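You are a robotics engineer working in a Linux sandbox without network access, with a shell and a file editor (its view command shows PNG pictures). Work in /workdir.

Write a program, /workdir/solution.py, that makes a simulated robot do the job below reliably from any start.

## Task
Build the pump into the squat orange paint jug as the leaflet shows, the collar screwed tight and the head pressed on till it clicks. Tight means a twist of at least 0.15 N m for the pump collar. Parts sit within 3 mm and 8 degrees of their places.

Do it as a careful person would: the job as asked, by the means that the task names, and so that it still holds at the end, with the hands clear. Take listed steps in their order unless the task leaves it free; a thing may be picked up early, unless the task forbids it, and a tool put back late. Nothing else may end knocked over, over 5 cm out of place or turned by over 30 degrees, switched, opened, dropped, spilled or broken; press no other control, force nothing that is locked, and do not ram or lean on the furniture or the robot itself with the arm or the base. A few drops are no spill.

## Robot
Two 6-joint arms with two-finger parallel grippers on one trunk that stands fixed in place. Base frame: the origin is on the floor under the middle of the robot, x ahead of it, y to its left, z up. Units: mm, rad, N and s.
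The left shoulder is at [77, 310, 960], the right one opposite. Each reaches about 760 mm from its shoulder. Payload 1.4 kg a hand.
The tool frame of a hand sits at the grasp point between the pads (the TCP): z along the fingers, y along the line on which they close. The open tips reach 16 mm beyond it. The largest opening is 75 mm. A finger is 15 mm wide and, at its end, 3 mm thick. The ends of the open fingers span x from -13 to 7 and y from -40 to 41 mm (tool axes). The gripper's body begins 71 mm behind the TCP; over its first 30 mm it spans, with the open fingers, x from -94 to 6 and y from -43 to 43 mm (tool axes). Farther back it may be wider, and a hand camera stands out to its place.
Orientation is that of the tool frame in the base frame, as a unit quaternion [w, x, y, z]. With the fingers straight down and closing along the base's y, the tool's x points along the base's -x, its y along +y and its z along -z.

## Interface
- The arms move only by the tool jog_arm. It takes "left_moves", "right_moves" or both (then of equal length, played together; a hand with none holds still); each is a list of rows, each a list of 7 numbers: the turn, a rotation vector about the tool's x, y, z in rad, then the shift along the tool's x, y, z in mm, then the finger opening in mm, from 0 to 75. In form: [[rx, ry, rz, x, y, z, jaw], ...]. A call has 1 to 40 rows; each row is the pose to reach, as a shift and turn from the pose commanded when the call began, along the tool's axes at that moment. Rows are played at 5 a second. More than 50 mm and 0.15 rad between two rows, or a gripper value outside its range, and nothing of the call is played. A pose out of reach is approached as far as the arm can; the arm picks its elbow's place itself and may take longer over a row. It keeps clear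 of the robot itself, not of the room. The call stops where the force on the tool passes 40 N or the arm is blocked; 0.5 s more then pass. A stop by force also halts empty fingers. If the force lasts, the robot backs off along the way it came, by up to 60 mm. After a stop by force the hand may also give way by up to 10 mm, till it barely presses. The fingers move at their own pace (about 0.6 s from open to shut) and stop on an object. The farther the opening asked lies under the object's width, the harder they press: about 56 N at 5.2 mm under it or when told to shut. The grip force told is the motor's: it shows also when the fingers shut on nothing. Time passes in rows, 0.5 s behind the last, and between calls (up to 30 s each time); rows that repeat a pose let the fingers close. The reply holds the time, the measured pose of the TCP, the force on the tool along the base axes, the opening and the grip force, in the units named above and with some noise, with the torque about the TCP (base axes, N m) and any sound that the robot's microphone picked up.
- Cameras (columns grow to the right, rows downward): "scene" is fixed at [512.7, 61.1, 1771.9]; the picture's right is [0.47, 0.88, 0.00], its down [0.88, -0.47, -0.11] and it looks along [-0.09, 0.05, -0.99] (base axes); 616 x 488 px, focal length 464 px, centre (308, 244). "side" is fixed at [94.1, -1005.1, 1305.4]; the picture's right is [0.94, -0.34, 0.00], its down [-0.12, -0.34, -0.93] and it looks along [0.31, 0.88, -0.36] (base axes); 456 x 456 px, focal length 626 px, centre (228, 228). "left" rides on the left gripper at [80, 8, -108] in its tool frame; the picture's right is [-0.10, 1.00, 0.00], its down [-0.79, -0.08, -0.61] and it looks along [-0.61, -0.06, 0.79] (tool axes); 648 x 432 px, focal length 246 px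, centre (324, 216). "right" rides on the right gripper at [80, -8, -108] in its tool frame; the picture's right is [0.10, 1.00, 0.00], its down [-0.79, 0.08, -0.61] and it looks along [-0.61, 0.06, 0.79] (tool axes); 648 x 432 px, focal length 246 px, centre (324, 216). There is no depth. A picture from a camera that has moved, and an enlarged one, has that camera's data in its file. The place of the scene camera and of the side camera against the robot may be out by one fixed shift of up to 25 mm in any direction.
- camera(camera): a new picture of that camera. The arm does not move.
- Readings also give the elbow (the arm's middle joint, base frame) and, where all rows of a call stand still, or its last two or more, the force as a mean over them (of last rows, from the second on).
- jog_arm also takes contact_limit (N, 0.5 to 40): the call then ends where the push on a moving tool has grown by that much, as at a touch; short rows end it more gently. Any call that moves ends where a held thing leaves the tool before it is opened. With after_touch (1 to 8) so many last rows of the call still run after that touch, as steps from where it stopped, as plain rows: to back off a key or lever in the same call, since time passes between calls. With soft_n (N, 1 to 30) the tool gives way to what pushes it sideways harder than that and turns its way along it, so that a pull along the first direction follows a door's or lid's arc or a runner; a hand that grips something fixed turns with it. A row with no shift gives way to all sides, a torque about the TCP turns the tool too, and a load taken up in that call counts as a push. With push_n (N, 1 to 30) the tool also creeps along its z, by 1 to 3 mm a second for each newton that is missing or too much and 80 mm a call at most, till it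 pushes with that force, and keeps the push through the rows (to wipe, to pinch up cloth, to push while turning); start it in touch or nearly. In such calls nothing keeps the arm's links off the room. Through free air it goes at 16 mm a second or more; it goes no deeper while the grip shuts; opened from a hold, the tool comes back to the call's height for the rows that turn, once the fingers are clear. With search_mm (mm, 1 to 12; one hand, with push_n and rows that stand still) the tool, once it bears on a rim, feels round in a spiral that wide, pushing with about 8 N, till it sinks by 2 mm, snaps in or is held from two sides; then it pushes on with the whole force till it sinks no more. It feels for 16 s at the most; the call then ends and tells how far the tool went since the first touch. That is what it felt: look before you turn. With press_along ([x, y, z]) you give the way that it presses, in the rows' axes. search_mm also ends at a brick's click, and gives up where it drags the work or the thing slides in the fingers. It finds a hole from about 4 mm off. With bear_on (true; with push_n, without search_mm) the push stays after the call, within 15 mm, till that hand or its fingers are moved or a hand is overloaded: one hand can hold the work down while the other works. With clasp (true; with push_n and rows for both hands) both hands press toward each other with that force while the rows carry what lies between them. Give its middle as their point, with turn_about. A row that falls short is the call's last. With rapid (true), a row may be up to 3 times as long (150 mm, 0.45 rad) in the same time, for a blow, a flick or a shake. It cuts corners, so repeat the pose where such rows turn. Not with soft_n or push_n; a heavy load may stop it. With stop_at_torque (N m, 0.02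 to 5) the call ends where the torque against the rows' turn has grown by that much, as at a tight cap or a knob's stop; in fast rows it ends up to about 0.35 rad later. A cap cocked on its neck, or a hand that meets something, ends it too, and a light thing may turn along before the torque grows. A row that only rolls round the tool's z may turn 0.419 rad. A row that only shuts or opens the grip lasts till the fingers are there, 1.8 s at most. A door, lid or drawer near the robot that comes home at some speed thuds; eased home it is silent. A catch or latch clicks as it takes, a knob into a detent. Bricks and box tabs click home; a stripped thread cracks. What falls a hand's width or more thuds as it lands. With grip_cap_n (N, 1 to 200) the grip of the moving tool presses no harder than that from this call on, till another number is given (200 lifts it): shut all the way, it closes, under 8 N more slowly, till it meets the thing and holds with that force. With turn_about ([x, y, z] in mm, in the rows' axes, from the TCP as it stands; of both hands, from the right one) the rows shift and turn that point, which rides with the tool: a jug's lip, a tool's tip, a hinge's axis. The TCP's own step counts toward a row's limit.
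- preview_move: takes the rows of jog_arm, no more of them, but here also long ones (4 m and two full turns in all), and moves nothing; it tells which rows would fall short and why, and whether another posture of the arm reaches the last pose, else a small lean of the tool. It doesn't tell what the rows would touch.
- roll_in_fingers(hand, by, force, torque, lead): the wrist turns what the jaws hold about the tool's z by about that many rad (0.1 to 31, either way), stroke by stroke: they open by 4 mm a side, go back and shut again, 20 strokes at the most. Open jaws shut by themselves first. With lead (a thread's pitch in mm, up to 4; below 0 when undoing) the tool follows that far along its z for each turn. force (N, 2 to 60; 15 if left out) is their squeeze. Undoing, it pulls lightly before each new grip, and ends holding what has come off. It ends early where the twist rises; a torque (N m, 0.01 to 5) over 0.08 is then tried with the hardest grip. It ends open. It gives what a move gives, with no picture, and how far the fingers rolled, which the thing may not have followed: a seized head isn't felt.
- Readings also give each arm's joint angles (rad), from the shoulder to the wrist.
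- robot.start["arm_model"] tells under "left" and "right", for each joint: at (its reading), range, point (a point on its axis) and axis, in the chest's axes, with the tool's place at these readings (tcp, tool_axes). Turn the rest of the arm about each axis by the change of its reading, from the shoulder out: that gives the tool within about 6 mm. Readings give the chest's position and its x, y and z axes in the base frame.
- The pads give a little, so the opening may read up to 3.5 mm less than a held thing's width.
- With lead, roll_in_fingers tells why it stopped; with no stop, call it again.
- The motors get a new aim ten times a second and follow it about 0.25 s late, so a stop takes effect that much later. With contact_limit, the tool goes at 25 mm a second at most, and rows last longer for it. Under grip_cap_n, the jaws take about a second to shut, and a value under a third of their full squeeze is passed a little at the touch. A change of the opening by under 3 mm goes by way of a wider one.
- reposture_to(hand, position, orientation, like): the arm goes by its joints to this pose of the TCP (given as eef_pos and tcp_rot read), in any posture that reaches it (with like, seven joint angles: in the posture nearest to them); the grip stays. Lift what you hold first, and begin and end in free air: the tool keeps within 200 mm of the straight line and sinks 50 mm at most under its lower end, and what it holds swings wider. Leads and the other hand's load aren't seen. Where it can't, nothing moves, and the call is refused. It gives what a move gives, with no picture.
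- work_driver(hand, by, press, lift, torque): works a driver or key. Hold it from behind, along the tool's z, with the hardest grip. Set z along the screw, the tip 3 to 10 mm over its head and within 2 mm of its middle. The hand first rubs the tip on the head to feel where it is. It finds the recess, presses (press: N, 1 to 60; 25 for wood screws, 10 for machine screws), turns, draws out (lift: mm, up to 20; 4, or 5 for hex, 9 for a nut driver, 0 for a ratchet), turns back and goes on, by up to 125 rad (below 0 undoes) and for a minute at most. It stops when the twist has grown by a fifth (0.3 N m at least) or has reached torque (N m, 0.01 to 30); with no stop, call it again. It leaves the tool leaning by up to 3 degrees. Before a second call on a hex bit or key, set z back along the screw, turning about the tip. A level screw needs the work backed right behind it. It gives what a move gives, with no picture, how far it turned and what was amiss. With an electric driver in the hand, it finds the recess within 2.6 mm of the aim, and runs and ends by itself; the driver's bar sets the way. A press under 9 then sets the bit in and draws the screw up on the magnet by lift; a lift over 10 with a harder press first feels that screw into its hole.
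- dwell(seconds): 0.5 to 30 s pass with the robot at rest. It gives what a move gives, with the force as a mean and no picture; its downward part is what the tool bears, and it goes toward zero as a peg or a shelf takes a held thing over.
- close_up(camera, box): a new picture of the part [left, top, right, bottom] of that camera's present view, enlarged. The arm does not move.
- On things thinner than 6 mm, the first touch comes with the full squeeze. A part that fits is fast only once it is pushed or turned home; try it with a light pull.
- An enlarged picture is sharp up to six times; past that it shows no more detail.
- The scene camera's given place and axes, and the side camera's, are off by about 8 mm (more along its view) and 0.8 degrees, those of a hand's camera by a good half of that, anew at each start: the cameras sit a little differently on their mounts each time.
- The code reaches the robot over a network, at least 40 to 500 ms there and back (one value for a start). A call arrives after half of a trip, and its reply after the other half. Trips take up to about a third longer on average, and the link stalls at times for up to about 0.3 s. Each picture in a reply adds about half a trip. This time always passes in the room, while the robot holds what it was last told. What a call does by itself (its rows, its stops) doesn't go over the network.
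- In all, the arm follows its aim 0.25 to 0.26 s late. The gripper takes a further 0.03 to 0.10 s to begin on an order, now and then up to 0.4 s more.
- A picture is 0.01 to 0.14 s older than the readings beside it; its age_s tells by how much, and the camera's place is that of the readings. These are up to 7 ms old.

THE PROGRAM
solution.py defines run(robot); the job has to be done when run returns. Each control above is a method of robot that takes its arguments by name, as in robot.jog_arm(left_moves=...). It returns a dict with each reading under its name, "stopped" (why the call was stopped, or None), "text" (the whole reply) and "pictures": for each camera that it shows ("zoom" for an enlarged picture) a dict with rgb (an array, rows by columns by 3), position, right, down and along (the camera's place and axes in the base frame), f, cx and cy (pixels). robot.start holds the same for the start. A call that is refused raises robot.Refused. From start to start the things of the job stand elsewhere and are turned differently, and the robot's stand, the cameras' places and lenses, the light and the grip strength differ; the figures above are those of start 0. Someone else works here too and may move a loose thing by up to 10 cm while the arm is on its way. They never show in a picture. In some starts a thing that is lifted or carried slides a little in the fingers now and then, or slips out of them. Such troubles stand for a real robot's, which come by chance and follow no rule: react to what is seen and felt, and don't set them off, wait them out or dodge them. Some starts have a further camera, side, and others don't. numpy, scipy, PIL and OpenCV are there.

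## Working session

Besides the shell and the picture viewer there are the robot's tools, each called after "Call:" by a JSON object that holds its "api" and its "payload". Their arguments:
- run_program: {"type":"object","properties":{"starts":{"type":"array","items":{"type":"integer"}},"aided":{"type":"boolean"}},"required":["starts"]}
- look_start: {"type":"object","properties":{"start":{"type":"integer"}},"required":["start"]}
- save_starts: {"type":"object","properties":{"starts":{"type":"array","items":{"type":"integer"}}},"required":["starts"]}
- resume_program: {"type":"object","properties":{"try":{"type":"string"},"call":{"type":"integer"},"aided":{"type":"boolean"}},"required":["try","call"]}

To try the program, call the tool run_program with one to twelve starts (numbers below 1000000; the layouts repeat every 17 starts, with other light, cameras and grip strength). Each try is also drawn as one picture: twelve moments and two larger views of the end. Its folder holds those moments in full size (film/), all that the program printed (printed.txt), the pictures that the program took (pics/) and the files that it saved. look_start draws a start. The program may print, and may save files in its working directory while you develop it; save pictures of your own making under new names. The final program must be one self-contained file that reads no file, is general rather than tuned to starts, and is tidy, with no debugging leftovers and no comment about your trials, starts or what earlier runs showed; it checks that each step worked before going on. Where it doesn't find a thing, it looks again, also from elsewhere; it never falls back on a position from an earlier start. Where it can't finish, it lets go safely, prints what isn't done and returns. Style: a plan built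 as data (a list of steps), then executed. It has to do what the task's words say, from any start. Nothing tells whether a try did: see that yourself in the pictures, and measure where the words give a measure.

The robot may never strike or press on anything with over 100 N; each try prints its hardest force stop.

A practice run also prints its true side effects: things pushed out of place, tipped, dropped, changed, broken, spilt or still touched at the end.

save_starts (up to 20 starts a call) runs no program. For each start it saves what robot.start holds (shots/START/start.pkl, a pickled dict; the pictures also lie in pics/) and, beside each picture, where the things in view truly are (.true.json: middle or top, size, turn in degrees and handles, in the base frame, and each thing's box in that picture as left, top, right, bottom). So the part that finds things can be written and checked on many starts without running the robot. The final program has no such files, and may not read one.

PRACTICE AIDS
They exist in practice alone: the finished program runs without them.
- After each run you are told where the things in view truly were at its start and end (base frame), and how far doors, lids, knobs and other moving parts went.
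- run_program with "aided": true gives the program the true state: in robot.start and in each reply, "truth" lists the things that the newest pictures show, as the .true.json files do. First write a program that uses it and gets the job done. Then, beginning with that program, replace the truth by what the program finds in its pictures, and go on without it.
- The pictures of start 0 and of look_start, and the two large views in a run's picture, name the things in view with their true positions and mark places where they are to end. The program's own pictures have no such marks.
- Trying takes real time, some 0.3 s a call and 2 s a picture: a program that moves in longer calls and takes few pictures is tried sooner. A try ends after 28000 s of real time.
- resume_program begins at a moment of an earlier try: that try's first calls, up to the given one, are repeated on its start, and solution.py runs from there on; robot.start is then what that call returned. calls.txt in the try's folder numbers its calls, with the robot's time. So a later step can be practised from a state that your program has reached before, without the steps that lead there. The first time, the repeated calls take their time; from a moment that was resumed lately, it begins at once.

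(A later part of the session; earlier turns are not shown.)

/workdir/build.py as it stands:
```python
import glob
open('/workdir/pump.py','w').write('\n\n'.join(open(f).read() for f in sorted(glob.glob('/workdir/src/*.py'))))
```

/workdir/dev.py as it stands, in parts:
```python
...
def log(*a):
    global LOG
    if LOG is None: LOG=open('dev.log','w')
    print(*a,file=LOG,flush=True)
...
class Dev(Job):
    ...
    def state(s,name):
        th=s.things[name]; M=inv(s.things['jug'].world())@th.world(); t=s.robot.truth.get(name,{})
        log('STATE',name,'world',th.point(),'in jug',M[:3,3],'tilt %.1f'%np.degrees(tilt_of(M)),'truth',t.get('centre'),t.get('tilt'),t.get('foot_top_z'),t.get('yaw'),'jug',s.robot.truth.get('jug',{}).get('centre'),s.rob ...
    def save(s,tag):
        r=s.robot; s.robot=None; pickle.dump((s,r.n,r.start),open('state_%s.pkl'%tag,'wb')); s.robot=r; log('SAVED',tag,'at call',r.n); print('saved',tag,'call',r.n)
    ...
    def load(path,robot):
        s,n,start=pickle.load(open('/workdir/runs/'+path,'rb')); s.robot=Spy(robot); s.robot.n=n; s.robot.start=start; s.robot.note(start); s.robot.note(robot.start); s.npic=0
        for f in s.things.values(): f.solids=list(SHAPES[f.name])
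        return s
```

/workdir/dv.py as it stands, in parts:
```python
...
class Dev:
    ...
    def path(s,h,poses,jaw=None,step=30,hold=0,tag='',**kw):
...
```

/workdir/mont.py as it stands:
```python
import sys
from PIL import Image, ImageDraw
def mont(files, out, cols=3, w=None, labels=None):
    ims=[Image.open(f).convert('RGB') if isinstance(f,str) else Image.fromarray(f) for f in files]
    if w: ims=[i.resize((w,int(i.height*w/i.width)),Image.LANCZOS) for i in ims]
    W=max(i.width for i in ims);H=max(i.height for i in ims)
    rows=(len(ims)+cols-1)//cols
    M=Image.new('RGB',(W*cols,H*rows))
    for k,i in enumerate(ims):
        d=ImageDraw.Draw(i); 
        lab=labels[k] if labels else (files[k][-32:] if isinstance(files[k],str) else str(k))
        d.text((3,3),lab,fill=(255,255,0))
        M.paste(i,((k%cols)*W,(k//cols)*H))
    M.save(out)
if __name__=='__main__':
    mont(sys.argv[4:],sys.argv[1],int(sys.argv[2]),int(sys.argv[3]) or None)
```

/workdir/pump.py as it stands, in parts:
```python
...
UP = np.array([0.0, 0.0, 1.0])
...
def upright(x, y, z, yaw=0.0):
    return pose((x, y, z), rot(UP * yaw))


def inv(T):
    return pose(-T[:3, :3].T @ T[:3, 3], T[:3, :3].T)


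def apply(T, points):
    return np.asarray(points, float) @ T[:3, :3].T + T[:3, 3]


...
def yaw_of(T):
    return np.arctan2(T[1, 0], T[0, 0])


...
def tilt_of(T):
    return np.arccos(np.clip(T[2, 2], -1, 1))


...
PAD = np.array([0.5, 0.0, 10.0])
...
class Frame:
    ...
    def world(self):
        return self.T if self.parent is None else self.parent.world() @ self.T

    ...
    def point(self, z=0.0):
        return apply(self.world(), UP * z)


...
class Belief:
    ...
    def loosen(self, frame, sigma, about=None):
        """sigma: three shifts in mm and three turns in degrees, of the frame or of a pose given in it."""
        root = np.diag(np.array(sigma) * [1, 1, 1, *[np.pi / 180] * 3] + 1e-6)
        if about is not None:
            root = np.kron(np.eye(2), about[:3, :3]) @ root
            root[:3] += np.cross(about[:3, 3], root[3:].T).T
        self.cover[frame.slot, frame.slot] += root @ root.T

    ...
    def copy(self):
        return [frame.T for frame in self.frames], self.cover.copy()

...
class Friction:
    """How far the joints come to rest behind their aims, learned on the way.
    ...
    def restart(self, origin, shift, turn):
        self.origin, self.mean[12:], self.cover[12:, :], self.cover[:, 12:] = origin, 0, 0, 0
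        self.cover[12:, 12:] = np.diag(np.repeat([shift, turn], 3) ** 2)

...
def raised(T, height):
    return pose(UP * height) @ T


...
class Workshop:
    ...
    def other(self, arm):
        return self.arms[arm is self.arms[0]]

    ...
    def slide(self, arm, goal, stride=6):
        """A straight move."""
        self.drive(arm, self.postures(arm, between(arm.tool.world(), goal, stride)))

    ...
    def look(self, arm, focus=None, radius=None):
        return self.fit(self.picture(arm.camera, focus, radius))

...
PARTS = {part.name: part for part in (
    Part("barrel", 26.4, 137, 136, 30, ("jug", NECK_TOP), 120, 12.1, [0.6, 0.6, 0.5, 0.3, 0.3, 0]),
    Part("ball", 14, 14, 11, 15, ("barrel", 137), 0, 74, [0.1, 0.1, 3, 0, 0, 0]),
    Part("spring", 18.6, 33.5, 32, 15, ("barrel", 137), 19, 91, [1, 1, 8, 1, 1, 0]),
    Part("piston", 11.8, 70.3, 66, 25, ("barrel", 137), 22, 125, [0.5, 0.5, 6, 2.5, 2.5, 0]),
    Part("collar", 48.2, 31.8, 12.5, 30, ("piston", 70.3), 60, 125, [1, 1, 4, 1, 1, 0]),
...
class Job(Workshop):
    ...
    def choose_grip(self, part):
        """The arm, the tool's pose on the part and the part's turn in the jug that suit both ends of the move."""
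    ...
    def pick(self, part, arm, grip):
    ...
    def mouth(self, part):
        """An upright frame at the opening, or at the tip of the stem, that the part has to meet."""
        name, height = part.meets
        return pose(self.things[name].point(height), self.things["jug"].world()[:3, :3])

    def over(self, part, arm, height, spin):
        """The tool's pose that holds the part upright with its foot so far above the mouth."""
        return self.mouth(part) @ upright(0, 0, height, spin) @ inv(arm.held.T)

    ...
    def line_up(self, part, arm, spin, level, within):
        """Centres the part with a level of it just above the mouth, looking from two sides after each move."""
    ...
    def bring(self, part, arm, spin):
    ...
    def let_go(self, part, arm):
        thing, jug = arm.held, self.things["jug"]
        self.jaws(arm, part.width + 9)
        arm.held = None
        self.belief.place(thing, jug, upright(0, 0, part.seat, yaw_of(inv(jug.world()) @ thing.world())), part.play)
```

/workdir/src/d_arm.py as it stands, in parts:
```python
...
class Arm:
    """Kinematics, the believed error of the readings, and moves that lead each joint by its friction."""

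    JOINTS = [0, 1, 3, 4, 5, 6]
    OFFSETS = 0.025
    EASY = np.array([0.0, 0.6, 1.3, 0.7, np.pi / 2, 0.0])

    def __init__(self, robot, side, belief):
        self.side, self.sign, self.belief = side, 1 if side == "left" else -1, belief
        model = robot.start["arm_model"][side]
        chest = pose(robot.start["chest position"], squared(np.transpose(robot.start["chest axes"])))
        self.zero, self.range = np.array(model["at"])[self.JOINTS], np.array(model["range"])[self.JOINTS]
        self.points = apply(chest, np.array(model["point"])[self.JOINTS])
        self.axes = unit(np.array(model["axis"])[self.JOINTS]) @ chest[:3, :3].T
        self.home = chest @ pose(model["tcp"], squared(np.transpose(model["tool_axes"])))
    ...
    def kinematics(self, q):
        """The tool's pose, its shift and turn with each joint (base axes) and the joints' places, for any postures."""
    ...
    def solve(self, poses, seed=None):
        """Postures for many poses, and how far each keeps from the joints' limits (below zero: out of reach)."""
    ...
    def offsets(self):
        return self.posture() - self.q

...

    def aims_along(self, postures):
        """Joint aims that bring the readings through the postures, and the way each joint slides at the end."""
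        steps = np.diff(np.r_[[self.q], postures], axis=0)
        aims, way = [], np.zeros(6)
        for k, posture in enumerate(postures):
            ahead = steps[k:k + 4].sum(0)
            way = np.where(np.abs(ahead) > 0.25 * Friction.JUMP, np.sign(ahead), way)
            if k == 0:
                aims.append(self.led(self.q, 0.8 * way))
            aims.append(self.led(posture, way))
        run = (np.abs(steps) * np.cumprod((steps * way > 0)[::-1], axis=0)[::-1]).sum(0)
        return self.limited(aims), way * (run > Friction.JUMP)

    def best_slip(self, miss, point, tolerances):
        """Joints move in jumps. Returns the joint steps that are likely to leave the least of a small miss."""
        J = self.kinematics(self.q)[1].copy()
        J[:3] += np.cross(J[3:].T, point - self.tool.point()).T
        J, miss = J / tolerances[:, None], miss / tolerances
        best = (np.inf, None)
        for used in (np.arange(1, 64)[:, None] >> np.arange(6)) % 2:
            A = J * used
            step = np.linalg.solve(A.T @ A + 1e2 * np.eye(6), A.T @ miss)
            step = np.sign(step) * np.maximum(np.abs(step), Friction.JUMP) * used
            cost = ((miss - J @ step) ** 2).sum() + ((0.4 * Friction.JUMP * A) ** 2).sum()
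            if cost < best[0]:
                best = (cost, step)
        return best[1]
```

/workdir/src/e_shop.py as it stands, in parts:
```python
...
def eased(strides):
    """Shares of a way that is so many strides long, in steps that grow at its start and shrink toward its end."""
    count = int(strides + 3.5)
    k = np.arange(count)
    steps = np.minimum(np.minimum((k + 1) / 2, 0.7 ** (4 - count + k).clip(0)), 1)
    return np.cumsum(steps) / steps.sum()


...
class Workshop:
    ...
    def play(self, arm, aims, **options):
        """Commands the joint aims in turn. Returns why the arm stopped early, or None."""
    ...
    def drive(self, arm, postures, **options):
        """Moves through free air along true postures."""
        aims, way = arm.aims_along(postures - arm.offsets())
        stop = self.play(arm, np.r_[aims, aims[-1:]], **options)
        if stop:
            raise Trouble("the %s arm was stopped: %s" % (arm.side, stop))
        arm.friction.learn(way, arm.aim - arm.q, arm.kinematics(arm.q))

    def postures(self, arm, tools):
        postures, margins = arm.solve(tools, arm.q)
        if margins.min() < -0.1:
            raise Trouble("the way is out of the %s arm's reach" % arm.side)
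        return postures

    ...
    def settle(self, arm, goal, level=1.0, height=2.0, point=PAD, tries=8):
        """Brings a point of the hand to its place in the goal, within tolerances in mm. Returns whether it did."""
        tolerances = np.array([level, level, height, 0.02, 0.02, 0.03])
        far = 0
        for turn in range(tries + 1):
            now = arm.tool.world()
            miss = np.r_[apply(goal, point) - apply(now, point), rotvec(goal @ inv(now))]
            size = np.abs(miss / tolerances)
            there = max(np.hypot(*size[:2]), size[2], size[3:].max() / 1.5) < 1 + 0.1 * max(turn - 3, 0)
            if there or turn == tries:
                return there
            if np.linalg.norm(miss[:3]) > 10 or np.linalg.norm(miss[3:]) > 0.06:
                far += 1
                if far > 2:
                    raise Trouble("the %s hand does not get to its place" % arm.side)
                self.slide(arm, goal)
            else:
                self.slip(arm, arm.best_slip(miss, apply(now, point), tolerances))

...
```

Call:
{"api": "run_program", "payload": {"starts": [2], "aided": true}}

```text
start 2: the program ran to its end; ended at 50 s after 26 calls; force stops 0; side effects: none; picture: runs/018_start2/film.png
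truly, at the start (base frame, mm): squat paint jug middle [601.0, -59.0, 807.0], turned -59.0 degrees; pump barrel middle [483.0, 197.0, 820.0], turned -71.0 degrees; valve ball middle [456.0, 108.0, 761.0], turned -161.0 degrees; pump spring middle [508.0, 126.0, 769.0], turned -161.0 degrees; pump piston middle [431.0, 179.0, 787.0], turned -161.0 degrees; dose ring middle [445.0, -314.0, 746.0], turned 158.0 degrees; pump collar middle [460.0, -72.0, 756.0], turned -90.0 degrees; pump head middle [505.0, -241.0, 776.0], turned -6.0 degrees; drying board middle [471.0, 156.0, 787.0], turned -71.0 degrees; peg block middle [505.0, -234.0, 758.0], turned -96.0 degrees
truly, at the end (base frame, mm): squat paint jug middle [601.0, -59.0, 807.0], turned -59.0 degrees; pump barrel middle [483.0, 197.0, 820.0], turned -71.0 degrees; valve ball middle [456.0, 108.0, 761.0], turned -161.0 degrees; pump spring middle [508.0, 126.0, 769.0], turned -161.0 degrees; pump piston middle [431.0, 179.0, 787.0], turned -161.0 degrees; dose ring middle [445.0, -314.0, 746.0], turned 158.0 degrees; pump collar middle [460.0, -72.0, 756.0], turned -90.0 degrees; pump head middle [505.0, -241.0, 776.0], turned -6.0 degrees; peg block middle [505.0, -234.0, 758.0], turned -96.0 degrees; drying board middle [471.0, 156.0, 787.0], turned -71.0 degrees; pump leaflet middle [794.0, -50.0, 873.0], turned -90.0 degrees
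 T [-1.   1.4 -0.3] JtF [  2.3 -76.7 -37.9   3.7  -1.8   0.8]
j3 -40         dp [-0.6 -1.1 -1.8] lead [ -2.  98.  47. -74.   6.   2.] F [-2.1  0.3 22.2] T [-0.9  0.9 -0.2] JtF [  3.8 -79.4 -35.    7.   -2.4   0.7]
j3 -80         dp [-0.3 -0.7 -2.1] lead [  -3.   99.   43. -107.    5.   -0.] F [-3.3 -0.8 22.7] T [-1.3  1.1  0.3] JtF [  1.9 -77.9 -29.9  10.8  -1.1  -0.1]
j3 0           dp [-1.2 -1.2 -1.9] lead [ -3.  99.  44. -33.   4.  -0.] F [ 0.6  0.3 21.2] T [-0.7  1.1  0.4] JtF [  0.7 -80.5 -42.9   0.9  -1.1  -0.1]
j2 10          dp [-1.3 -1.4 -2. ] lead [ -1.  99.  55. -34.   6.   1.] F [ 0.7  0.8 21. ] T [-1.1  1.1  0.1] JtF [  2.1 -80.1 -43.3   0.5  -1.5   0.3]
j2 -10         dp [-0.9 -1.5 -1.8] lead [ -2.  94.  45. -44.   3.   0.] F [-0.6 -0.7 20.3] T [-0.8  0.8  0.2] JtF [ -1.6 -74.4 -35.5   4.5   0.1  -0.3]
j2 0           dp [-1.1 -1.3 -1.8] lead [ -2. 102.  41. -29.   5.   0.] F [ 1.1  0.2 21.6] T [-0.9  1.  -0.1] JtF [ -0.9 -83.  -45.5  -0.3  -0.4   0.2]
j4 40          dp [-0.9 -2.1 -1.9] lead [ -1.  99.  45. -33.  42.  -1.] F [-0.7  0.2 18.9] T [-0.5  1.1  0.1] JtF [  1.8 -69.3 -33.5   3.8  -1.6   0.2]
j4 -40         dp [-1.6  0.1 -1.8] lead [  2.  98.  48. -36. -17.   1.] F [-1.   0.2 21.3] T [-1.8  1.4  0. ] JtF [  2.1 -77.1 -36.3   5.4  -1.5   0.5]
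j4 0           dp [-1.2 -0.5 -1.8] lead [  1.  99.  45. -32.  16.   0.] F [ 0.2  0.1 21.7] T [-0.6  1.3  0. ] JtF [  0.1 -81.4 -42.    2.2  -1.6   0.4]
j0 10          dp [-1.6  0.2 -1.9] lead [  6.  97.  49. -38.   9.   2.] F [-1.3 -1.1 20.4] T [-0.4  0.6  0.2] JtF [ -2.1 -73.4 -32.9   6.   -0.2  -0.3]
j0 -10         dp [-0.7 -2.  -1.9] lead [ -8.  96.  50. -38.   9.   2.] F [ 0.6  1.9 21.9] T [-0.9  1.2  0.3] JtF [  6.6 -84.1 -46.1  -0.   -3.6   0.7]
j0 0           dp [-1.3 -1.4 -1.6] lead [ -0.  98.  48. -38.   9.   2.] F [ 1.3  0.7 20.5] T [-1.   1.   0.3] JtF [  1.1 -79.5 -44.6  -0.9  -1.1   0. ]
j5 60          dp [-1.3 -1.4 -1.6] lead [  2.  99.  47. -38.   4.  20.] F [-0.6 -1.2 19.6] T [-1.3  1.   0.8] JtF [ -2.9 -71.  -33.2   5.    0.9  -1.1]
j5 -60         dp [-1.5 -1.2 -1.7] lead [ -0.  99.  46. -36.  20. -15.] F [-0.6  1.6 20.8] T [-0.5  1.3 -0.5] JtF [  6.3 -77.4 -39.2   2.9  -4.    1.6]
j5 0           dp [-1.3 -1.4 -1.6] lead [  0.  99.  47. -37.  12.  10.] F [ 1.1 -0.1 20.3] T [-0.8  1.3  0.8] JtF [ -1.1 -77.5 -42.2   0.4  -0.3  -0.7]
off            dp [-0.1 -0.3  0.3] lead [ -1.  30.  14. -32.   4.   9.] F [-0.1 -0.5  7.7] T [-0.7  0.2  0.3] JtF [ -1.4 -28.4 -13.8   1.5   0.8  -0.5]
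```

```bash
cd /workdir && head -15 runs/018_start2/printed.txt; cat runs/018_start2/dev.log | cut -c1-200
```

```text
0              dp [0. 0. 0.] lead [ -4.  31.  10. -27.  -4.   2.] F [-2.1 -1.5  9.4] T [-0.1 -0.1  0.4] JtF [ -2.3 -30.8  -8.9   6.5   0.7  -0.7]
[[-139.8 -191.6 -371.1 -230.    56.6  -11.4]
 [ 375.7  -68.2 -132.1  -81.9 -156.3   42.5]
 [   0.  -380.8 -198.1    4.9   -5.7    1.1]
 [   0.    -0.3   -0.3   -0.3   -0.9    0.1]
 [   0.     0.9    0.9    0.9   -0.3    0.1]
 [   1.     0.    -0.    -0.    -0.2   -1. ]]
f5             dp [-0.2 -0.9 -0.6] lead [ -2.  54.  22. -30.  -0.   1.] F [-3.2  0.1 10.2] T [-0.9 -0.1  0. ] JtF [  4.8 -32.5  -8.2   8.   -1.7   0.4]
f10            dp [-0.8 -1.3 -1.3] lead [ -1.  75.  36. -35.   4.   2.] F [-1.8 -0.3 15. ] T [-0.7  0.4 -0.1] JtF [  1.3 -52.7 -21.7   6.   -0.9   0.3]
f15            dp [-1.3 -0.9 -1.7] lead [ -3.  98.  47. -37.   4.   1.] F [ 0.1  0.  20. ] T [-0.4  1.2 -0.1] JtF [ -0.2 -74.8 -38.3   2.3  -1.1   0.3]
j3 40          dp [-1.2 -1.7 -1.9] lead [-1. 97. 49.  1.  5.  1.] F [ 1.3  1.3 20.1] T [-0.8  1.   0.4] JtF [  3.5 -78.4 -44.6  -1.4  -2.1   0.2]
j3 80          dp [-2.1 -2.  -2.1] lead [-1. 93. 56. 30.  5.  1.] F [ 1.9  0.4 17.5] T [-0.8  1.   0.1] JtF [ -1.  -69.  -40.3  -1.9  -0.1  -0. ]
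j3 0           dp [-0.8 -1.3 -1.7] lead [ -1.  98.  49. -37.   6.   1.] F [-0.5  0.5 20.8] T [-1.   1.4 -0.3] JtF [  2.3 -76.7 -37.9   3.7  -1.8   0.8]
j3 -40         dp [-0.6 -1.1 -1.8] lead [ -2.  98.  47. -74.   6.   2.] F [-2.1  0.3 22.2] T [-0.9  0.9 -0.2] JtF [  3.8 -79.4 -35.    7.   -2.4   0.7]
j3 -80         dp [-0.3 -0.7 -2.1] lead [  -3.   99.   43. -107.    5.   -0.] F [-3.3 -0.8 22.7] T [-1.3  1.1  0.3] JtF [  1.9 -77.9 -29.9  10.8  -1.1  -0.1]
  #1 drive r 15 asked [ 134.8  -19.3 -186.9] err [0.8 0.7 0.1] F [1.6 0.9 0.7] w 0.0 q3 1.6
p000 #2 right f245 1.5s dtool [-0.1 -0.4  0.9] jug:23/0.91 barrel:32/0.96 ball:12/0.92 spring:32/0.92 piston:32/1.01 collar:111/0.97 ring:75/0.98 head:112/0.98 board:228/0.96 block:93/1.01 rightF:55/0
  #3 drive r 11 asked [ -0.7  -0.3 -51. ] err [-0.7 -0.1 -0.8] F [-0.3 -0.2  0.2] w 0.0 q3 1.7
  #3 settle r True calls 1 from [ 0.7  0.1 51. ] left [-0.7 -0.1 -0.8] tol 2 2
  #4 drive r 6 asked [ -0.  -0. -16.] err [0.5 0.9 8.6] F [-2.1 -1.5  9.4] w 0.0 q3 1.7
```

```bash
cd /workdir
cat > solution.py <<'E'
import sys; sys.path.insert(0,'/workdir')
from dev import *
def run(robot):
    J=Dev.load('015_start2/state_spring.pkl',robot); L,R=J.arms; jug=J.things['jug']
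    L.friction=Friction(); L.friction.restart(L.read.point(),25,0.06)
    J.slide(L,raised(L.tool.world(),30)); J.slide(L,raised(L.tool.world(),20))
    for name in ('piston',):
        P=PARTS[name]; arm,grip,spin=J.choose_grip(P); th=J.things[name]; o=J.other(arm)
        log('=====',name,arm.side,'lean',np.degrees(np.arccos(-grip[2,2])),'spin',np.degrees(spin))
        J.pick(P,arm,grip); J.state(name)
        J.bring(P,arm,spin); J.state(name)
        J.line_up(P,arm,spin,0,0.8)
        J.state(name)
        J.slide(arm,J.over(P,arm,-P.depth,spin),4); J.look(o,J.mouth(P)[:3,3]+UP*20,45); J.state(name)
        J.let_go(P,arm); J.slide(arm,raised(arm.tool.world(),30)); J.look(o,jug.point(165),45); J.look(arm,jug.point(165),45); J.state(name)
        J.save(name)
E
```

```text
(no output)
```

Call:
{"api": "resume_program", "payload": {"try": "015_start2", "call": 101, "aided": true}}

```text
start 2: the program ran to its end; ended at 308 s after 32 calls; force stops 0; side effects: none; picture: runs/019_start2/film.png
truly, at the start (base frame, mm): squat paint jug middle [601.0, -59.0, 807.0], turned -59.0 degrees; pump barrel middle [483.0, 197.0, 820.0], turned -71.0 degrees; valve ball middle [456.0, 108.0, 761.0], turned -161.0 degrees; pump spring middle [508.0, 126.0, 769.0], turned -161.0 degrees; pump piston middle [431.0, 179.0, 787.0], turned -161.0 degrees; dose ring middle [445.0, -314.0, 746.0], turned 158.0 degrees; pump collar middle [460.0, -72.0, 756.0], turned -90.0 degrees; pump head middle [505.0, -241.0, 776.0], turned -6.0 degrees; drying board middle [471.0, 156.0, 787.0], turned -71.0 degrees; peg block middle [505.0, -234.0, 758.0], turned -96.0 degrees
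truly, at the end (base frame, mm): squat paint jug middle [601.0, -59.0, 807.0], turned -59.0 degrees; pump barrel middle [601.0, -60.0, 820.0], turned -90.0 degrees; pump piston middle [601.0, -61.0, 900.0], turned -139.0 degrees; dose ring middle [445.0, -314.0, 746.0], turned 158.0 degrees; pump collar middle [460.0, -72.0, 756.0], turned -90.0 degrees; pump head middle [505.0, -241.0, 776.0], turned -6.0 degrees; peg block middle [505.0, -234.0, 758.0], turned -96.0 degrees; pump leaflet middle [794.0, -50.0, 873.0], turned -90.0 degrees; drying board middle [470.0, 156.0, 787.0], turned -71.0 degrees
saved piston call 133
```

```bash
cd /workdir && cut -c1-190 runs/019_start2/dev.log
```

```text
  #102 drive l 8 asked [-0.  0. 30.] err [-1.1  0.9 -2.7] F [-3.2  0.6 -1.9] w 75.2 q3 1.2
  #103 drive l 6 asked [-0.  0. 20.] err [ 0.8 -0.1 -1.2] F [-4.3  0.7 -2.7] w 75.2 q3 1.1
===== piston left lean 59.99999999999999 spin 9.999999999999998
  #104 drive l 19 asked [-101.2  114.6 -111.6] err [10.3 11.   1.6] F [ 2.1 -1.2  0. ] w 41.4 q3 2.5
p000 #105 left f245 1.6s dtool [-5.2  0.7 -0.3] jug:75/0.96 barrel:24/0.83 piston:88/0.91 collar:71/0.89 ring:35/0.94 head:43/0.86 board:275/0.93 block:40/0.92 leftF:64/0.92
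  #106 drive l 8 asked [ -5.3  -9.9 -30.8] err [ 0.7  1.5 -1.8] F [0.2 0.3 1.4] w 26.6 q3 2.5
  #106 settle l True calls 1 from [ 5.3  9.8 31.1] left [ 0.6  1.5 -1.8] tol 2 2.5
p001 #107 left f701 1.8s dtool [1.7 1.9 0.6] jug:223/0.85 barrel:52/0.94 piston:142/0.93 collar:194/0.90 head:102/0.79 board:291/0.90 block:89/0.86 leftF:113/0.98
  #108 drive l 5 asked [ -2.7  -3.5 -12.1] err [-0.4 -0.4 -0.4] F [0.4 0.5 0.9] w 26.6 q3 2.5
  #108 settle l True calls 1 from [ 2.6  3.5 12.1] left [-0.4 -0.4 -0.5] tol 1.5 2.5
p002 #109 left f906 1.5s dtool [ 0.   0.4 -0.1] jug:276/0.85 barrel:67/0.95 piston:152/0.95 collar:98/0.92 head:51/0.82 board:120/0.97 block:35/0.91 leftF:154/0.96
  #111 settle l True calls 2 from [-0.2 -0.1  4.3] left [-0.2  0.5 -0.2] tol 1.0 1.0
  #113 drive l 10 asked [-0. -0. 40.] err [-0.5  0.1 -0.6] F [-0.2 -0.1 -1.8] w 10.9 q3 2.5
p003 #114 left f784 1.6s dtool [-0.7 -1.9 -0.2] jug:211/0.87 piston:238/0.90 collar:156/0.92 head:118/0.86 board:238/0.86 block:54/0.88 leftF:81/0.97
STATE piston world [427.1 177.9 791.1] in jug [-291.6  -23.6   52.1] tilt 2.6 truth [429.0, 178.0, 827.0] 1 [792.0, 862.0] -161.0 jug [601.0, -59.0, 807.0] -59.0
  #115 drive r 28 asked [-296.3 -341.7   44.1] err [ 0.8 -0.4  0.5] F [1.4 0.4 0.8] w 27.8 q3 2.1
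  #116 drive l 28 asked [ 172.3 -239.8  118.5] err [-0.7  0.9  0.7] F [-4.5  3.3 -1.9] w 10.8 q3 1.0
  #117 drive r 19 asked [206.9 220.8 -29.6] err [-0.8 -0.8 -4.2] F [-3.2 -0.1 -1. ] w 74.6 q3 1.4
p004 #118 right f245 1.4s dtool [-0.5 -2.6  2.7] jug:112/0.97 barrel:57/0.92 piston:43/0.98 collar:96/0.97 board:170/0.98 leftF:16/0.99 rightF:69/0.98
p005 #119 left f245 1.3s dtool [-5.1 -7.2  1.1] jug:35/0.94 barrel:144/0.82 piston:93/0.89 leftF:58/0.98
p006 #120 right f1243 1.3s dtool [-0.7 -0.5  0. ] barrel:212/0.85 piston:227/0.89 leftF:37/0.95 rightF:72/0.88
STATE piston world [597.7 -55.3 907.5] in jug [ -3.9  -0.  168.6] tilt 3.0 truth [600.0, -58.0, 943.0] 3 [908.0, 979.0] -139.0 jug [601.0, -59.0, 807.0] -59.0
  #121 drive l 6 asked [ -1.5  -1.3 -15.4] err [ 0.7 -0.6 -1.7] F [ 3.6 -2.6 -0.4] w 10.8 q3 1.1
  #121 settle l True calls 1 from [-1.8  2.9 14.9] left [ 0.3  0.  -1.8] tol 0.48 2.5
p007 #122 right f1473 1.5s dtool [ 0.3 -0.2 -0.2] jug:184/0.93 barrel:274/0.80 piston:219/0.91
p008 #123 left f1013 1.3s dtool [-0.9 -1.5  0.2] jug:97/0.77 barrel:417/0.63 piston:250/0.50
  #125 settle l True calls 2 from [-0.4 -0.8 -2.9] left [-0.1 -0.1  0.2] tol 0.48 2.5
p009 #126 right f1473 1.4s dtool [ 0.2  0.4 -0.1] jug:182/0.94 barrel:297/0.80 piston:213/0.91
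p010 #127 left f1007 1.3s dtool [-0.2 -0.6  0.1] jug:92/0.75 barrel:452/0.60 piston:236/0.53
STATE piston world [599.4 -58.9 893.1] in jug [ -0.1  -0.4 154.2] tilt 0.2 truth [601.0, -60.0, 929.0] 0 [894.0, 964.0] -139.0 jug [601.0, -59.0, 807.0] -59.0
  #128 drive l 10 asked [  0.1   0.8 -27.1] err [1.2 0.1 2.2] F [-0.2 -0.8  0.5] w 10.8 q3 1.2
p011 #129 right f1414 1.6s dtool [ 0.2  1.3 -0.2] jug:101/0.78 barrel:303/0.82 piston:115/0.97 leftF:79/1.00
STATE piston world [599.3 -58.6 868.6] in jug [ -0.4  -0.4 129.9] tilt 0.1 truth [601.0, -61.0, 905.0] 0 [870.0, 940.0] -139.0 jug [601.0, -59.0, 807.0] -59.0
  #131 drive l 8 asked [-0.  0. 30.] err [ 0.2 -0.5 -0.4] F [ 0.9  0.2 -1.5] w 21.0 q3 1.1
p012 #132 right f1408 1.3s dtool [ 0.4  0.4 -0.5] jug:134/0.71 barrel:300/0.83 piston:153/0.97 rightF:19/0.88
p013 #133 left f680 1.5s dtool [ 0.9 -0.3 -1. ] jug:86/0.79 barrel:364/0.77 piston:155/0.92
STATE piston world [599.4 -58.7 863.8] in jug [ -0.1  -0.4 125.2] tilt 0.3 truth [601.0, -61.0, 900.0] 0 [865.0, 935.0] -139.0 jug [601.0, -59.0, 807.0] -59.0
SAVED piston at call 133
```

```bash
cd /workdir && python3 mont.py v/a.jpg 2 640 runs/019_start2/p009.jpg runs/019_start2/p010.jpg runs/019_start2/p012.jpg runs/019_start2/p013.jpg
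```

```text
(no output)
```

View /workdir/v/a.jpg

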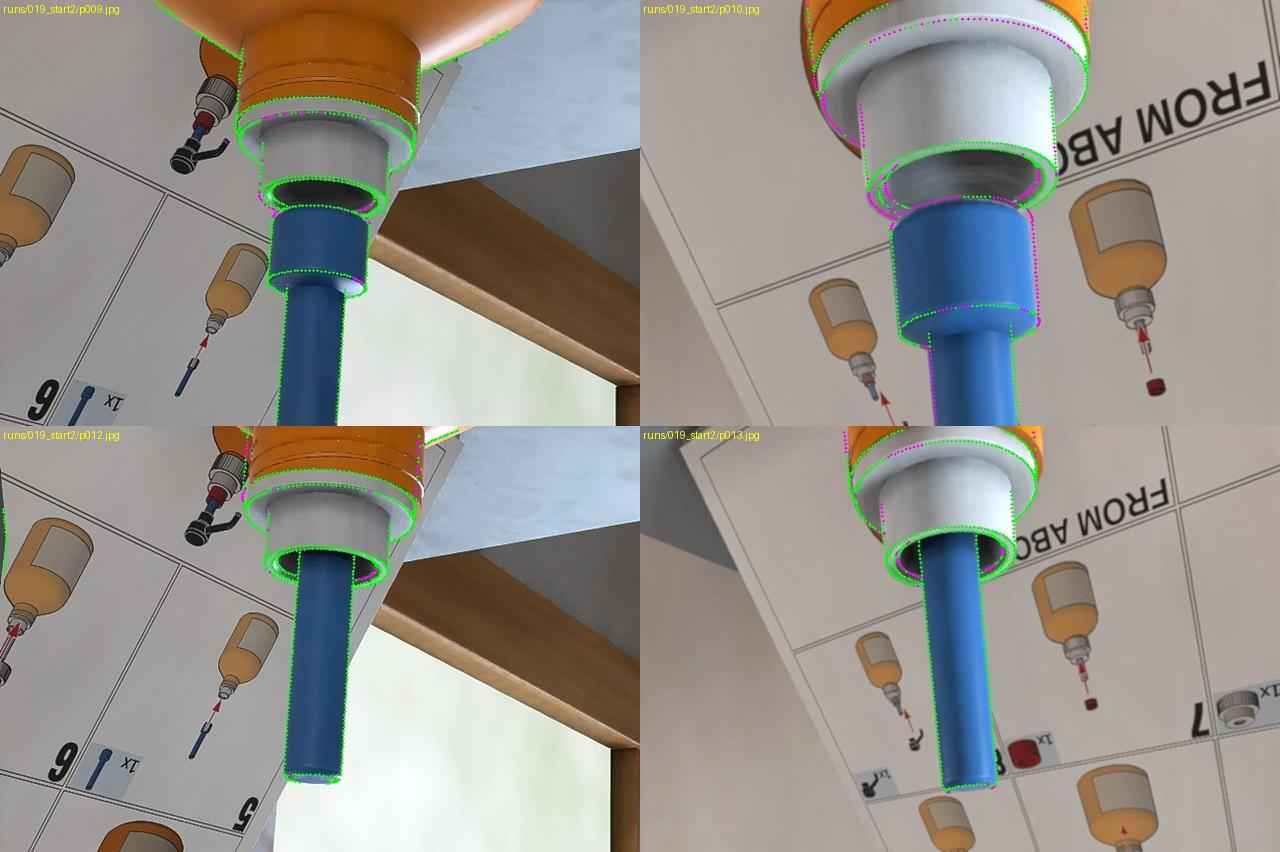

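```bash
cd /workdir && cat > solution.py <<'E'
import sys; sys.path.insert(0,'/workdir')
from dev import *
def run(robot):
    J=Dev.load('019_start2/state_piston.pkl',robot); L,R=J.arms; jug=J.things['jug']
    J.belief.loosen(J.things['barrel'],[.5,.5,0,.2,.2,0])
    name='collar'
    P=PARTS[name]; arm,grip,spin=J.choose_grip(P); th=J.things[name]; o=J.other(arm)
    log('=====',name,arm.side,'lean',np.degrees(np.arccos(-grip[2,2])),'spin',np.degrees(spin))
    J.pick(P,arm,grip); J.state(name)
    J.bring(P,arm,spin); J.state(name)
    J.line_up(P,arm,spin,0,0.8)
    J.state(name)
    for d in (24,40,55):
        J.slide(arm,J.over(P,arm,-d,spin),4); J.look(o,jug.point(165),45); J.look(arm,jug.point(165),45); J.state(name); J.state('piston')
    J.spin=spin
    J.save(name)
E
```

```text
(no output)
```

Call:
{"api": "resume_program", "payload": {"try": "019_start2", "call": 133, "aided": true}}

```text
start 2: the program ran to its end; ended at 386 s after 32 calls; force stops 0; side effects: pump collar is still touched; picture: runs/020_start2/film.png
truly, at the start (base frame, mm): squat paint jug middle [601.0, -59.0, 807.0], turned -59.0 degrees; pump barrel middle [483.0, 197.0, 820.0], turned -71.0 degrees; valve ball middle [456.0, 108.0, 761.0], turned -161.0 degrees; pump spring middle [508.0, 126.0, 769.0], turned -161.0 degrees; pump piston middle [431.0, 179.0, 787.0], turned -161.0 degrees; dose ring middle [445.0, -314.0, 746.0], turned 158.0 degrees; pump collar middle [460.0, -72.0, 756.0], turned -90.0 degrees; pump head middle [505.0, -241.0, 776.0], turned -6.0 degrees; drying board middle [471.0, 156.0, 787.0], turned -71.0 degrees; peg block middle [505.0, -234.0, 758.0], turned -96.0 degrees
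truly, at the end (base frame, mm): squat paint jug middle [601.0, -59.0, 807.0], turned -59.0 degrees; pump barrel middle [600.0, -59.0, 820.0], turned -90.0 degrees; pump piston middle [599.0, -59.0, 900.0], turned -139.0 degrees; dose ring middle [445.0, -314.0, 746.0], turned 158.0 degrees; pump collar middle [599.0, -60.0, 892.0], turned -100.0 degrees; pump head middle [505.0, -241.0, 776.0], turned -6.0 degrees; pump leaflet middle [794.0, -50.0, 873.0], turned -90.0 degrees; peg block middle [505.0, -234.0, 758.0], turned -96.0 degrees; drying board middle [469.0, 156.0, 787.0], turned -71.0 degrees
saved collar call 165
```

```bash
cd /workdir && cut -c1-190 runs/020_start2/dev.log; tail -3 runs/020_start2/calls.txt
```

```text
===== collar right lean 45.0 spin -39.99999999999999
  #134 drive l 33 asked [-291.4  454.4   12.4] err [ 0.1 -0.4  2.7] F [-0.2 -0.5 -2. ] w 20.6 q3 2.1
  #135 drive r 14 asked [ -55.5  105.4 -126.8] err [0.9 0.6 2. ] F [ 0.9  1.  -1. ] w 74.5 q3 2.1
p000 #136 right f245 1.7s dtool [ 2.  -0.1 -1.5] jug:124/0.98 barrel:20/0.93 piston:12/0.84 collar:161/0.97 head:71/0.89 board:263/0.98 block:96/0.94 rightF:69/0.97
  #137 drive r 8 asked [ -2.7  -0.4 -29.3] err [-0.5  0.6 -0.7] F [-2.2 -0.7  0.7] w 62.6 q3 2.2
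  #137 settle r True calls 1 from [ 2.7  0.5 29.4] left [-0.5  0.6 -0.7] tol 2 2.5
p001 #138 right f707 1.4s dtool [0.4 0.2 0.6] jug:146/0.76 collar:446/0.95 board:108/0.96 rightF:83/0.96
  #139 drive r 8 asked [  0.   -0.9 -28.5] err [0.1 0.8 0.9] F [0.1 0.5 1. ] w 62.6 q3 2.2
  #139 settle r True calls 1 from [-0.   0.8 28.4] left [0.1 0.8 0.9] tol 1.5 2.5
p002 #140 right f884 1.5s dtool [-0.2  1.7  0.2] jug:69/0.85 collar:511/0.94 board:38/0.95 rightF:127/0.94
  #144 settle r True calls 4 from [-0.1  2.6  5.9] left [-0.4  0.4  0.3] tol 1.0 1.0
  #146 drive r 10 asked [-0. -0. 40.] err [ 0.2 -0.5 -1.7] F [ 0.8  0.8 -2.2] w 47.1 q3 2.2
p003 #147 right f780 1.6s dtool [ 2.1  0.8 -1.3] jug:101/0.62 collar:431/0.89 board:76/0.93 rightF:114/0.94
STATE collar world [460.1 -71.2 776.6] in jug [ -62.1 -125.8   37.8] tilt 0.8 truth [459.0, -72.0, 794.0] 1 [778.0, 810.0] -90.0 jug [601.0, -59.0, 807.0] -59.0
  #148 drive r 22 asked [138.9  13.8 179.6] err [-0.1 -0.5 -1.1] F [-4.1 -2.3 -1.3] w 47.1 q3 1.1
  #149 drive l 25 asked [ 205.8 -341.1    9.6] err [-0.2 -0.2 -1. ] F [ 0.5  1.  -0.3] w 75.1 q3 1.1
p004 #150 left f245 1.3s dtool [2.1 0.9 2.8] jug:85/0.97 barrel:61/0.80 piston:32/0.86 collar:48/0.95 ring:35/0.92 head:50/0.90 block:59/0.90 leftF:64/0.98
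p005 #151 right f245 1.6s dtool [0.1 0.3 0.4] jug:44/0.97 barrel:107/0.88 piston:58/0.96 collar:152/0.95 rightF:61/0.98
p006 #152 left f1253 1.1s dtool [0.1 0.1 0.2] piston:90/0.95 collar:246/0.91
STATE collar world [596.3 -56.9 957.8] in jug [ -2.8  -2.3 219.2] tilt 0.3 truth [596.0, -58.0, 975.0] 0 [958.0, 991.0] -99.0 jug [601.0, -59.0, 807.0] -59.0
  #153 drive r 6 asked [  2.9  -0.9 -19.3] err [-0.3  0.8 -0.1] F [0.5 0.  1.1] w 47.1 q3 1.1
  #154 settle r True calls 2 from [-3.   1.1 19.3] left [-0.3  0.1  1.1] tol 0.48 2.5
p007 #155 left f1473 1.1s dtool [-0.1  0.1 -0.2] barrel:65/0.74 piston:97/0.98 collar:248/0.90
p008 #156 right f1050 1.5s dtool [ 0.3 -0.3 -0.2] piston:88/0.98 collar:232/0.91 rightF:90/0.92
STATE collar world [599.3 -58.4 938.7] in jug [ -0.   -0.6 200.2] tilt 0.3 truth [599.0, -59.0, 956.0] 0 [940.0, 972.0] -100.0 jug [601.0, -59.0, 807.0] -59.0
  #157 drive r 10 asked [ -0.1   0.3 -28.8] err [0.3 0.6 0.3] F [-0.4  0.1  0. ] w 47.1 q3 1.2
p009 #158 left f1473 1.3s dtool [ 0.5 -0.5 -0.6] jug:134/0.73 barrel:315/0.81 piston:40/0.90 collar:229/0.91
p010 #159 right f698 1.2s dtool [-0.   0.5  0.1] jug:116/0.94 barrel:308/0.85 piston:48/0.93 collar:403/0.90 rightF:99/0.97
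STATE collar world [599.9 -57.9 910.3] in jug [ -0.1   0.2 172. ] tilt 0.3 truth [600.0, -59.0, 928.0] 0 [912.0, 944.0] -100.0 jug [601.0, -59.0, 807.0] -59.0
STATE piston world [599.1 -58.1 863.5] in jug [ -0.3  -0.5 125.1] tilt 0.2 truth [599.0, -59.0, 900.0] 0 [865.0, 935.0] -139.0 jug [601.0, -59.0, 807.0] -59.0
  #160 drive r 7 asked [ -0.7  -0.  -16.6] err [-0.  -0.1 -2.5] F [-0.1 -0.1  0.3] w 47.1 q3 1.3
p011 #161 left f1473 1.5s dtool [ 0.1 -0.1 -0.1] jug:134/0.74 barrel:103/0.88 collar:203/0.92
p012 #162 right f692 1.7s dtool [-0.1  0.5  0.2] jug:117/0.95 barrel:134/0.93 piston:50/0.50 collar:358/0.89 rightF:130/0.96
STATE collar world [599.7 -59.6 891.4] in jug [  1.3  -0.8 153.1] tilt 0.2 truth [600.0, -61.0, 909.0] 1 [893.0, 925.0] -101.0 jug [601.0, -59.0, 807.0] -59.0
STATE piston world [599.  -58.1 863.5] in jug [ -0.3  -0.5 125.2] tilt 0.2 truth [599.0, -60.0, 900.0] 1 [865.0, 935.0] -139.0 jug [601.0, -59.0, 807.0] -59.0
  #163 drive r 6 asked [ -0.5   1.5 -12.6] err [-0.7 -0.2 -3.6] F [-0.7 -0.2  0.5] w 47.1 q3 1.3
p013 #164 left f1473 1.4s dtool [-0.3 -0.   0.1] jug:45/0.77 collar:199/0.90
p014 #165 right f684 0.5s dtool [-0.2  0.5  0.2] jug:44/0.97 piston:87/0.96 collar:363/0.92 rightF:156/0.95
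STATE collar world [598.4 -58.8 875. ] in jug [ -0.2  -1.4 136.7] tilt 0.3 truth [599.0, -60.0, 892.0] 0 [876.0, 909.0] -100.0 jug [601.0, -59.0, 807.0] -59.0
STATE piston world [599.  -58.2 863.5] in jug [ -0.3  -0.5 125.2] tilt 0.1 truth [599.0, -59.0, 900.0] 0 [865.0, 935.0] -139.0 jug [601.0, -59.0, 807.0] -59.0
SAVED collar at call 165
163 383.7 s jog_arm
164 383.8 s close_up
165 385.4 s close_up
```

```bash
cd /workdir && python3 mont.py v/a.jpg 2 600 runs/020_start2/p008.jpg runs/020_start2/p010.jpg runs/020_start2/p013.jpg runs/020_start2/p014.jpg
```

```text
(no output)
```

View /workdir/v/a.jpg

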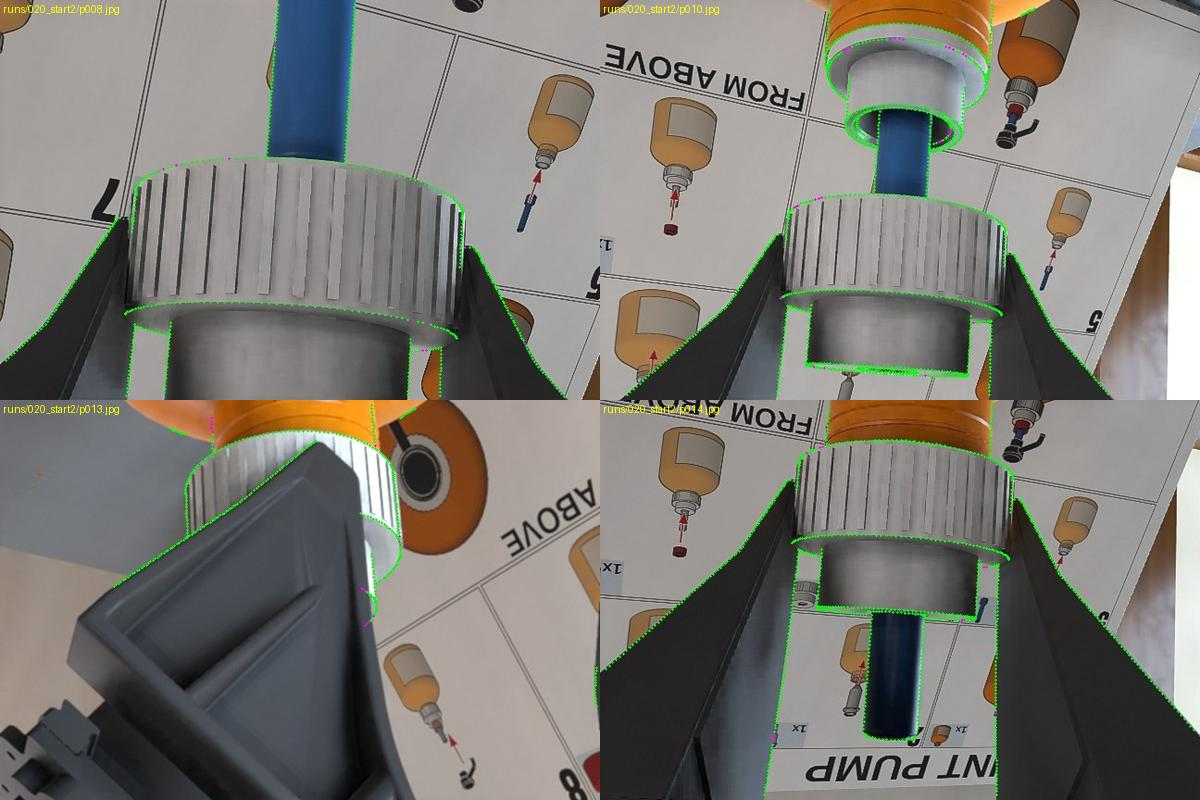

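```bash
cd /workdir && python3 - <<'E'
p='src/d_arm.py'; s=open(p).read()
s=s.replace('''    OFFSETS = 0.025
''','''    OFFSETS = 0.025
    STIFFNESS = np.array([80.0, 80.0, 80.0, 10.0, 10.0, 10.0])
''')
s=s.replace('''    def aims_along(self, postures):''','''    def point_rates(self, q, point):
        """How a point of the hand shifts, and the hand turns, with each joint (base axes)."""
        T, J, _ = self.kinematics(q)
        return np.r_[J[:3] + np.cross(J[3:].T, T[:3, :3] @ point).T, J[3:]]

    def strain(self, q, point, push, twist=0.0):
        """How far the aims must lie beyond the joints for a push (N) down at a point and a twist (N m) about it."""
        return self.point_rates(q, point).T @ [0, 0, -push / 1000, 0, 0, twist] / self.STIFFNESS

    def aims_along(self, postures):''')
s=s.replace('''        J = self.kinematics(self.q)[1].copy()
        J[:3] += np.cross(J[3:].T, point - self.tool.point()).T
        J, miss = J / tolerances[:, None], miss / tolerances''','''        J, miss = self.point_rates(self.q, point) / tolerances[:, None], miss / tolerances''')
open(p,'w').write(s)
p='src/e_shop.py'; s=open(p).read()
s=s.replace("arm.best_slip(miss, apply(now, point), tolerances)","arm.best_slip(miss, point, tolerances)")
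open(p,'w').write(s)
E
python3 build.py
cat >> dev.py <<'E'
def wrench(arm,point):
    Jp=arm.point_rates(arm.q,point); tau=(arm.aim-arm.q)*arm.STIFFNESS
    return np.linalg.solve(Jp.T,tau)*[1e3,1e3,1e3,1,1,1]
E
cat > solution.py <<'E'
import sys; sys.path.insert(0,'/workdir')
from dev import *
def run(robot):
    J=Dev.load('020_start2/state_collar.pkl',robot); L,R=J.arms; jug=J.things['jug']; arm=R; o=L
    name='collar'; P=PARTS[name]; th=J.things[name]
    def at(z,spin): return jug.world()@upright(0,0,z,spin)@inv(th.T)
    spins=np.radians(np.arange(-180,180,5)); q,m=arm.solve([at(125,s) for s in spins])
    for s,qq,mm in zip(spins,q,m):
        if mm>-0.2: log(round(np.degrees(s)),(qq*100).round(),round(mm,2))
    ok=spins[m>0.05]; hi,lo=ok.max(),ok.min()
    def show(tag):
        M=inv(jug.world())@th.world(); t=J.robot.truth
        log(tag,'in jug',M[:3,3],'spin %.1f tilt %.1f'%(np.degrees(yaw_of(M)),np.degrees(tilt_of(M))),'lead',((arm.aim-arm.q)*1e3).round(),'F',arm.force,'T',arm.torque*10,'| truth',t['collar']['foot_top_z'],t['collar']['yaw'],t['collar']['tilt'],'jug',t['jug']['centre'][:2],t['jug']['yaw'],t['jug']['tilt'])
    def bear(tools,pushes,**k):
        qs=J.postures(arm,tools)-arm.offsets(); aims,way=arm.aims_along(qs); qs=np.r_[qs[:1],qs]; pushes=np.r_[pushes[:1],pushes]
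        aims=aims+[arm.strain(q,PAD,f) for q,f in zip(qs,pushes)]
        return J.play(arm,np.r_[aims,aims[-1:]],**k)
    J.drive(arm,J.postures(arm,[at(139,s) for s in J.spin+(hi-J.spin)*eased(abs(hi-J.spin)/0.06)]))
    J.look(o,jug.point(140),45); J.look(arm,jug.point(140),45); show('turned')
    J.settle(arm,at(139,hi),0.6,2.5); show('settled')
    J.slide(arm,at(128,hi),3); J.look(arm,jug.point(140),45); show('128')
    J.slide(arm,at(122,hi),3); J.look(arm,jug.point(140),45); show('122')
    z=(inv(jug.world())@th.world())[2,3]
    bear([at(z,hi)]*4,np.linspace(1,3,4)); J.look(arm,jug.point(140),45); show('push3')
    s0=hi
    for s1 in np.linspace(hi,lo,4)[1:]:
        sh=eased(abs(s1-s0)/0.06); st=bear([at(z,s) for s in s0+(s1-s0)*sh],0*sh+3); s0=s1
        J.look(arm,jug.point(140),45); show('turn %s'%st)
    J.look(o,jug.point(140),45)
    J.hi,J.lo=hi,lo
    J.save('turn')
E
```

```text
(no output)
```

Call:
{"api": "resume_program", "payload": {"try": "020_start2", "call": 165, "aided": true}}

```text
start 2: the program ran to its end; ended at 426 s after 20 calls; force stops 0; side effects: pump collar is still touched; picture: runs/021_start2/film.png
truly, at the start (base frame, mm): squat paint jug middle [601.0, -59.0, 807.0], turned -59.0 degrees; pump barrel middle [483.0, 197.0, 820.0], turned -71.0 degrees; valve ball middle [456.0, 108.0, 761.0], turned -161.0 degrees; pump spring middle [508.0, 126.0, 769.0], turned -161.0 degrees; pump piston middle [431.0, 179.0, 787.0], turned -161.0 degrees; dose ring middle [445.0, -314.0, 746.0], turned 158.0 degrees; pump collar middle [460.0, -72.0, 756.0], turned -90.0 degrees; pump head middle [505.0, -241.0, 776.0], turned -6.0 degrees; drying board middle [471.0, 156.0, 787.0], turned -71.0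 degrees; peg block middle [505.0, -234.0, 758.0], turned -96.0 degrees
truly, at the end (base frame, mm): squat paint jug middle [601.0, -59.0, 807.0], turned -58.0 degrees; pump barrel middle [601.0, -59.0, 820.0], turned -88.0 degrees; pump piston middle [601.0, -59.0, 900.0], turned -139.0 degrees; dose ring middle [445.0, -314.0, 746.0], turned 158.0 degrees; pump collar middle [601.0, -59.0, 883.0], turned -126.0 degrees; pump head middle [505.0, -241.0, 776.0], turned -6.0 degrees; pump leaflet middle [794.0, -50.0, 873.0], turned -90.0 degrees; peg block middle [505.0, -234.0, 758.0], turned -96.0 degrees; drying board middle [469.0, 156.0, 787.0], turned -71.0 degrees
saved turn call 185
```

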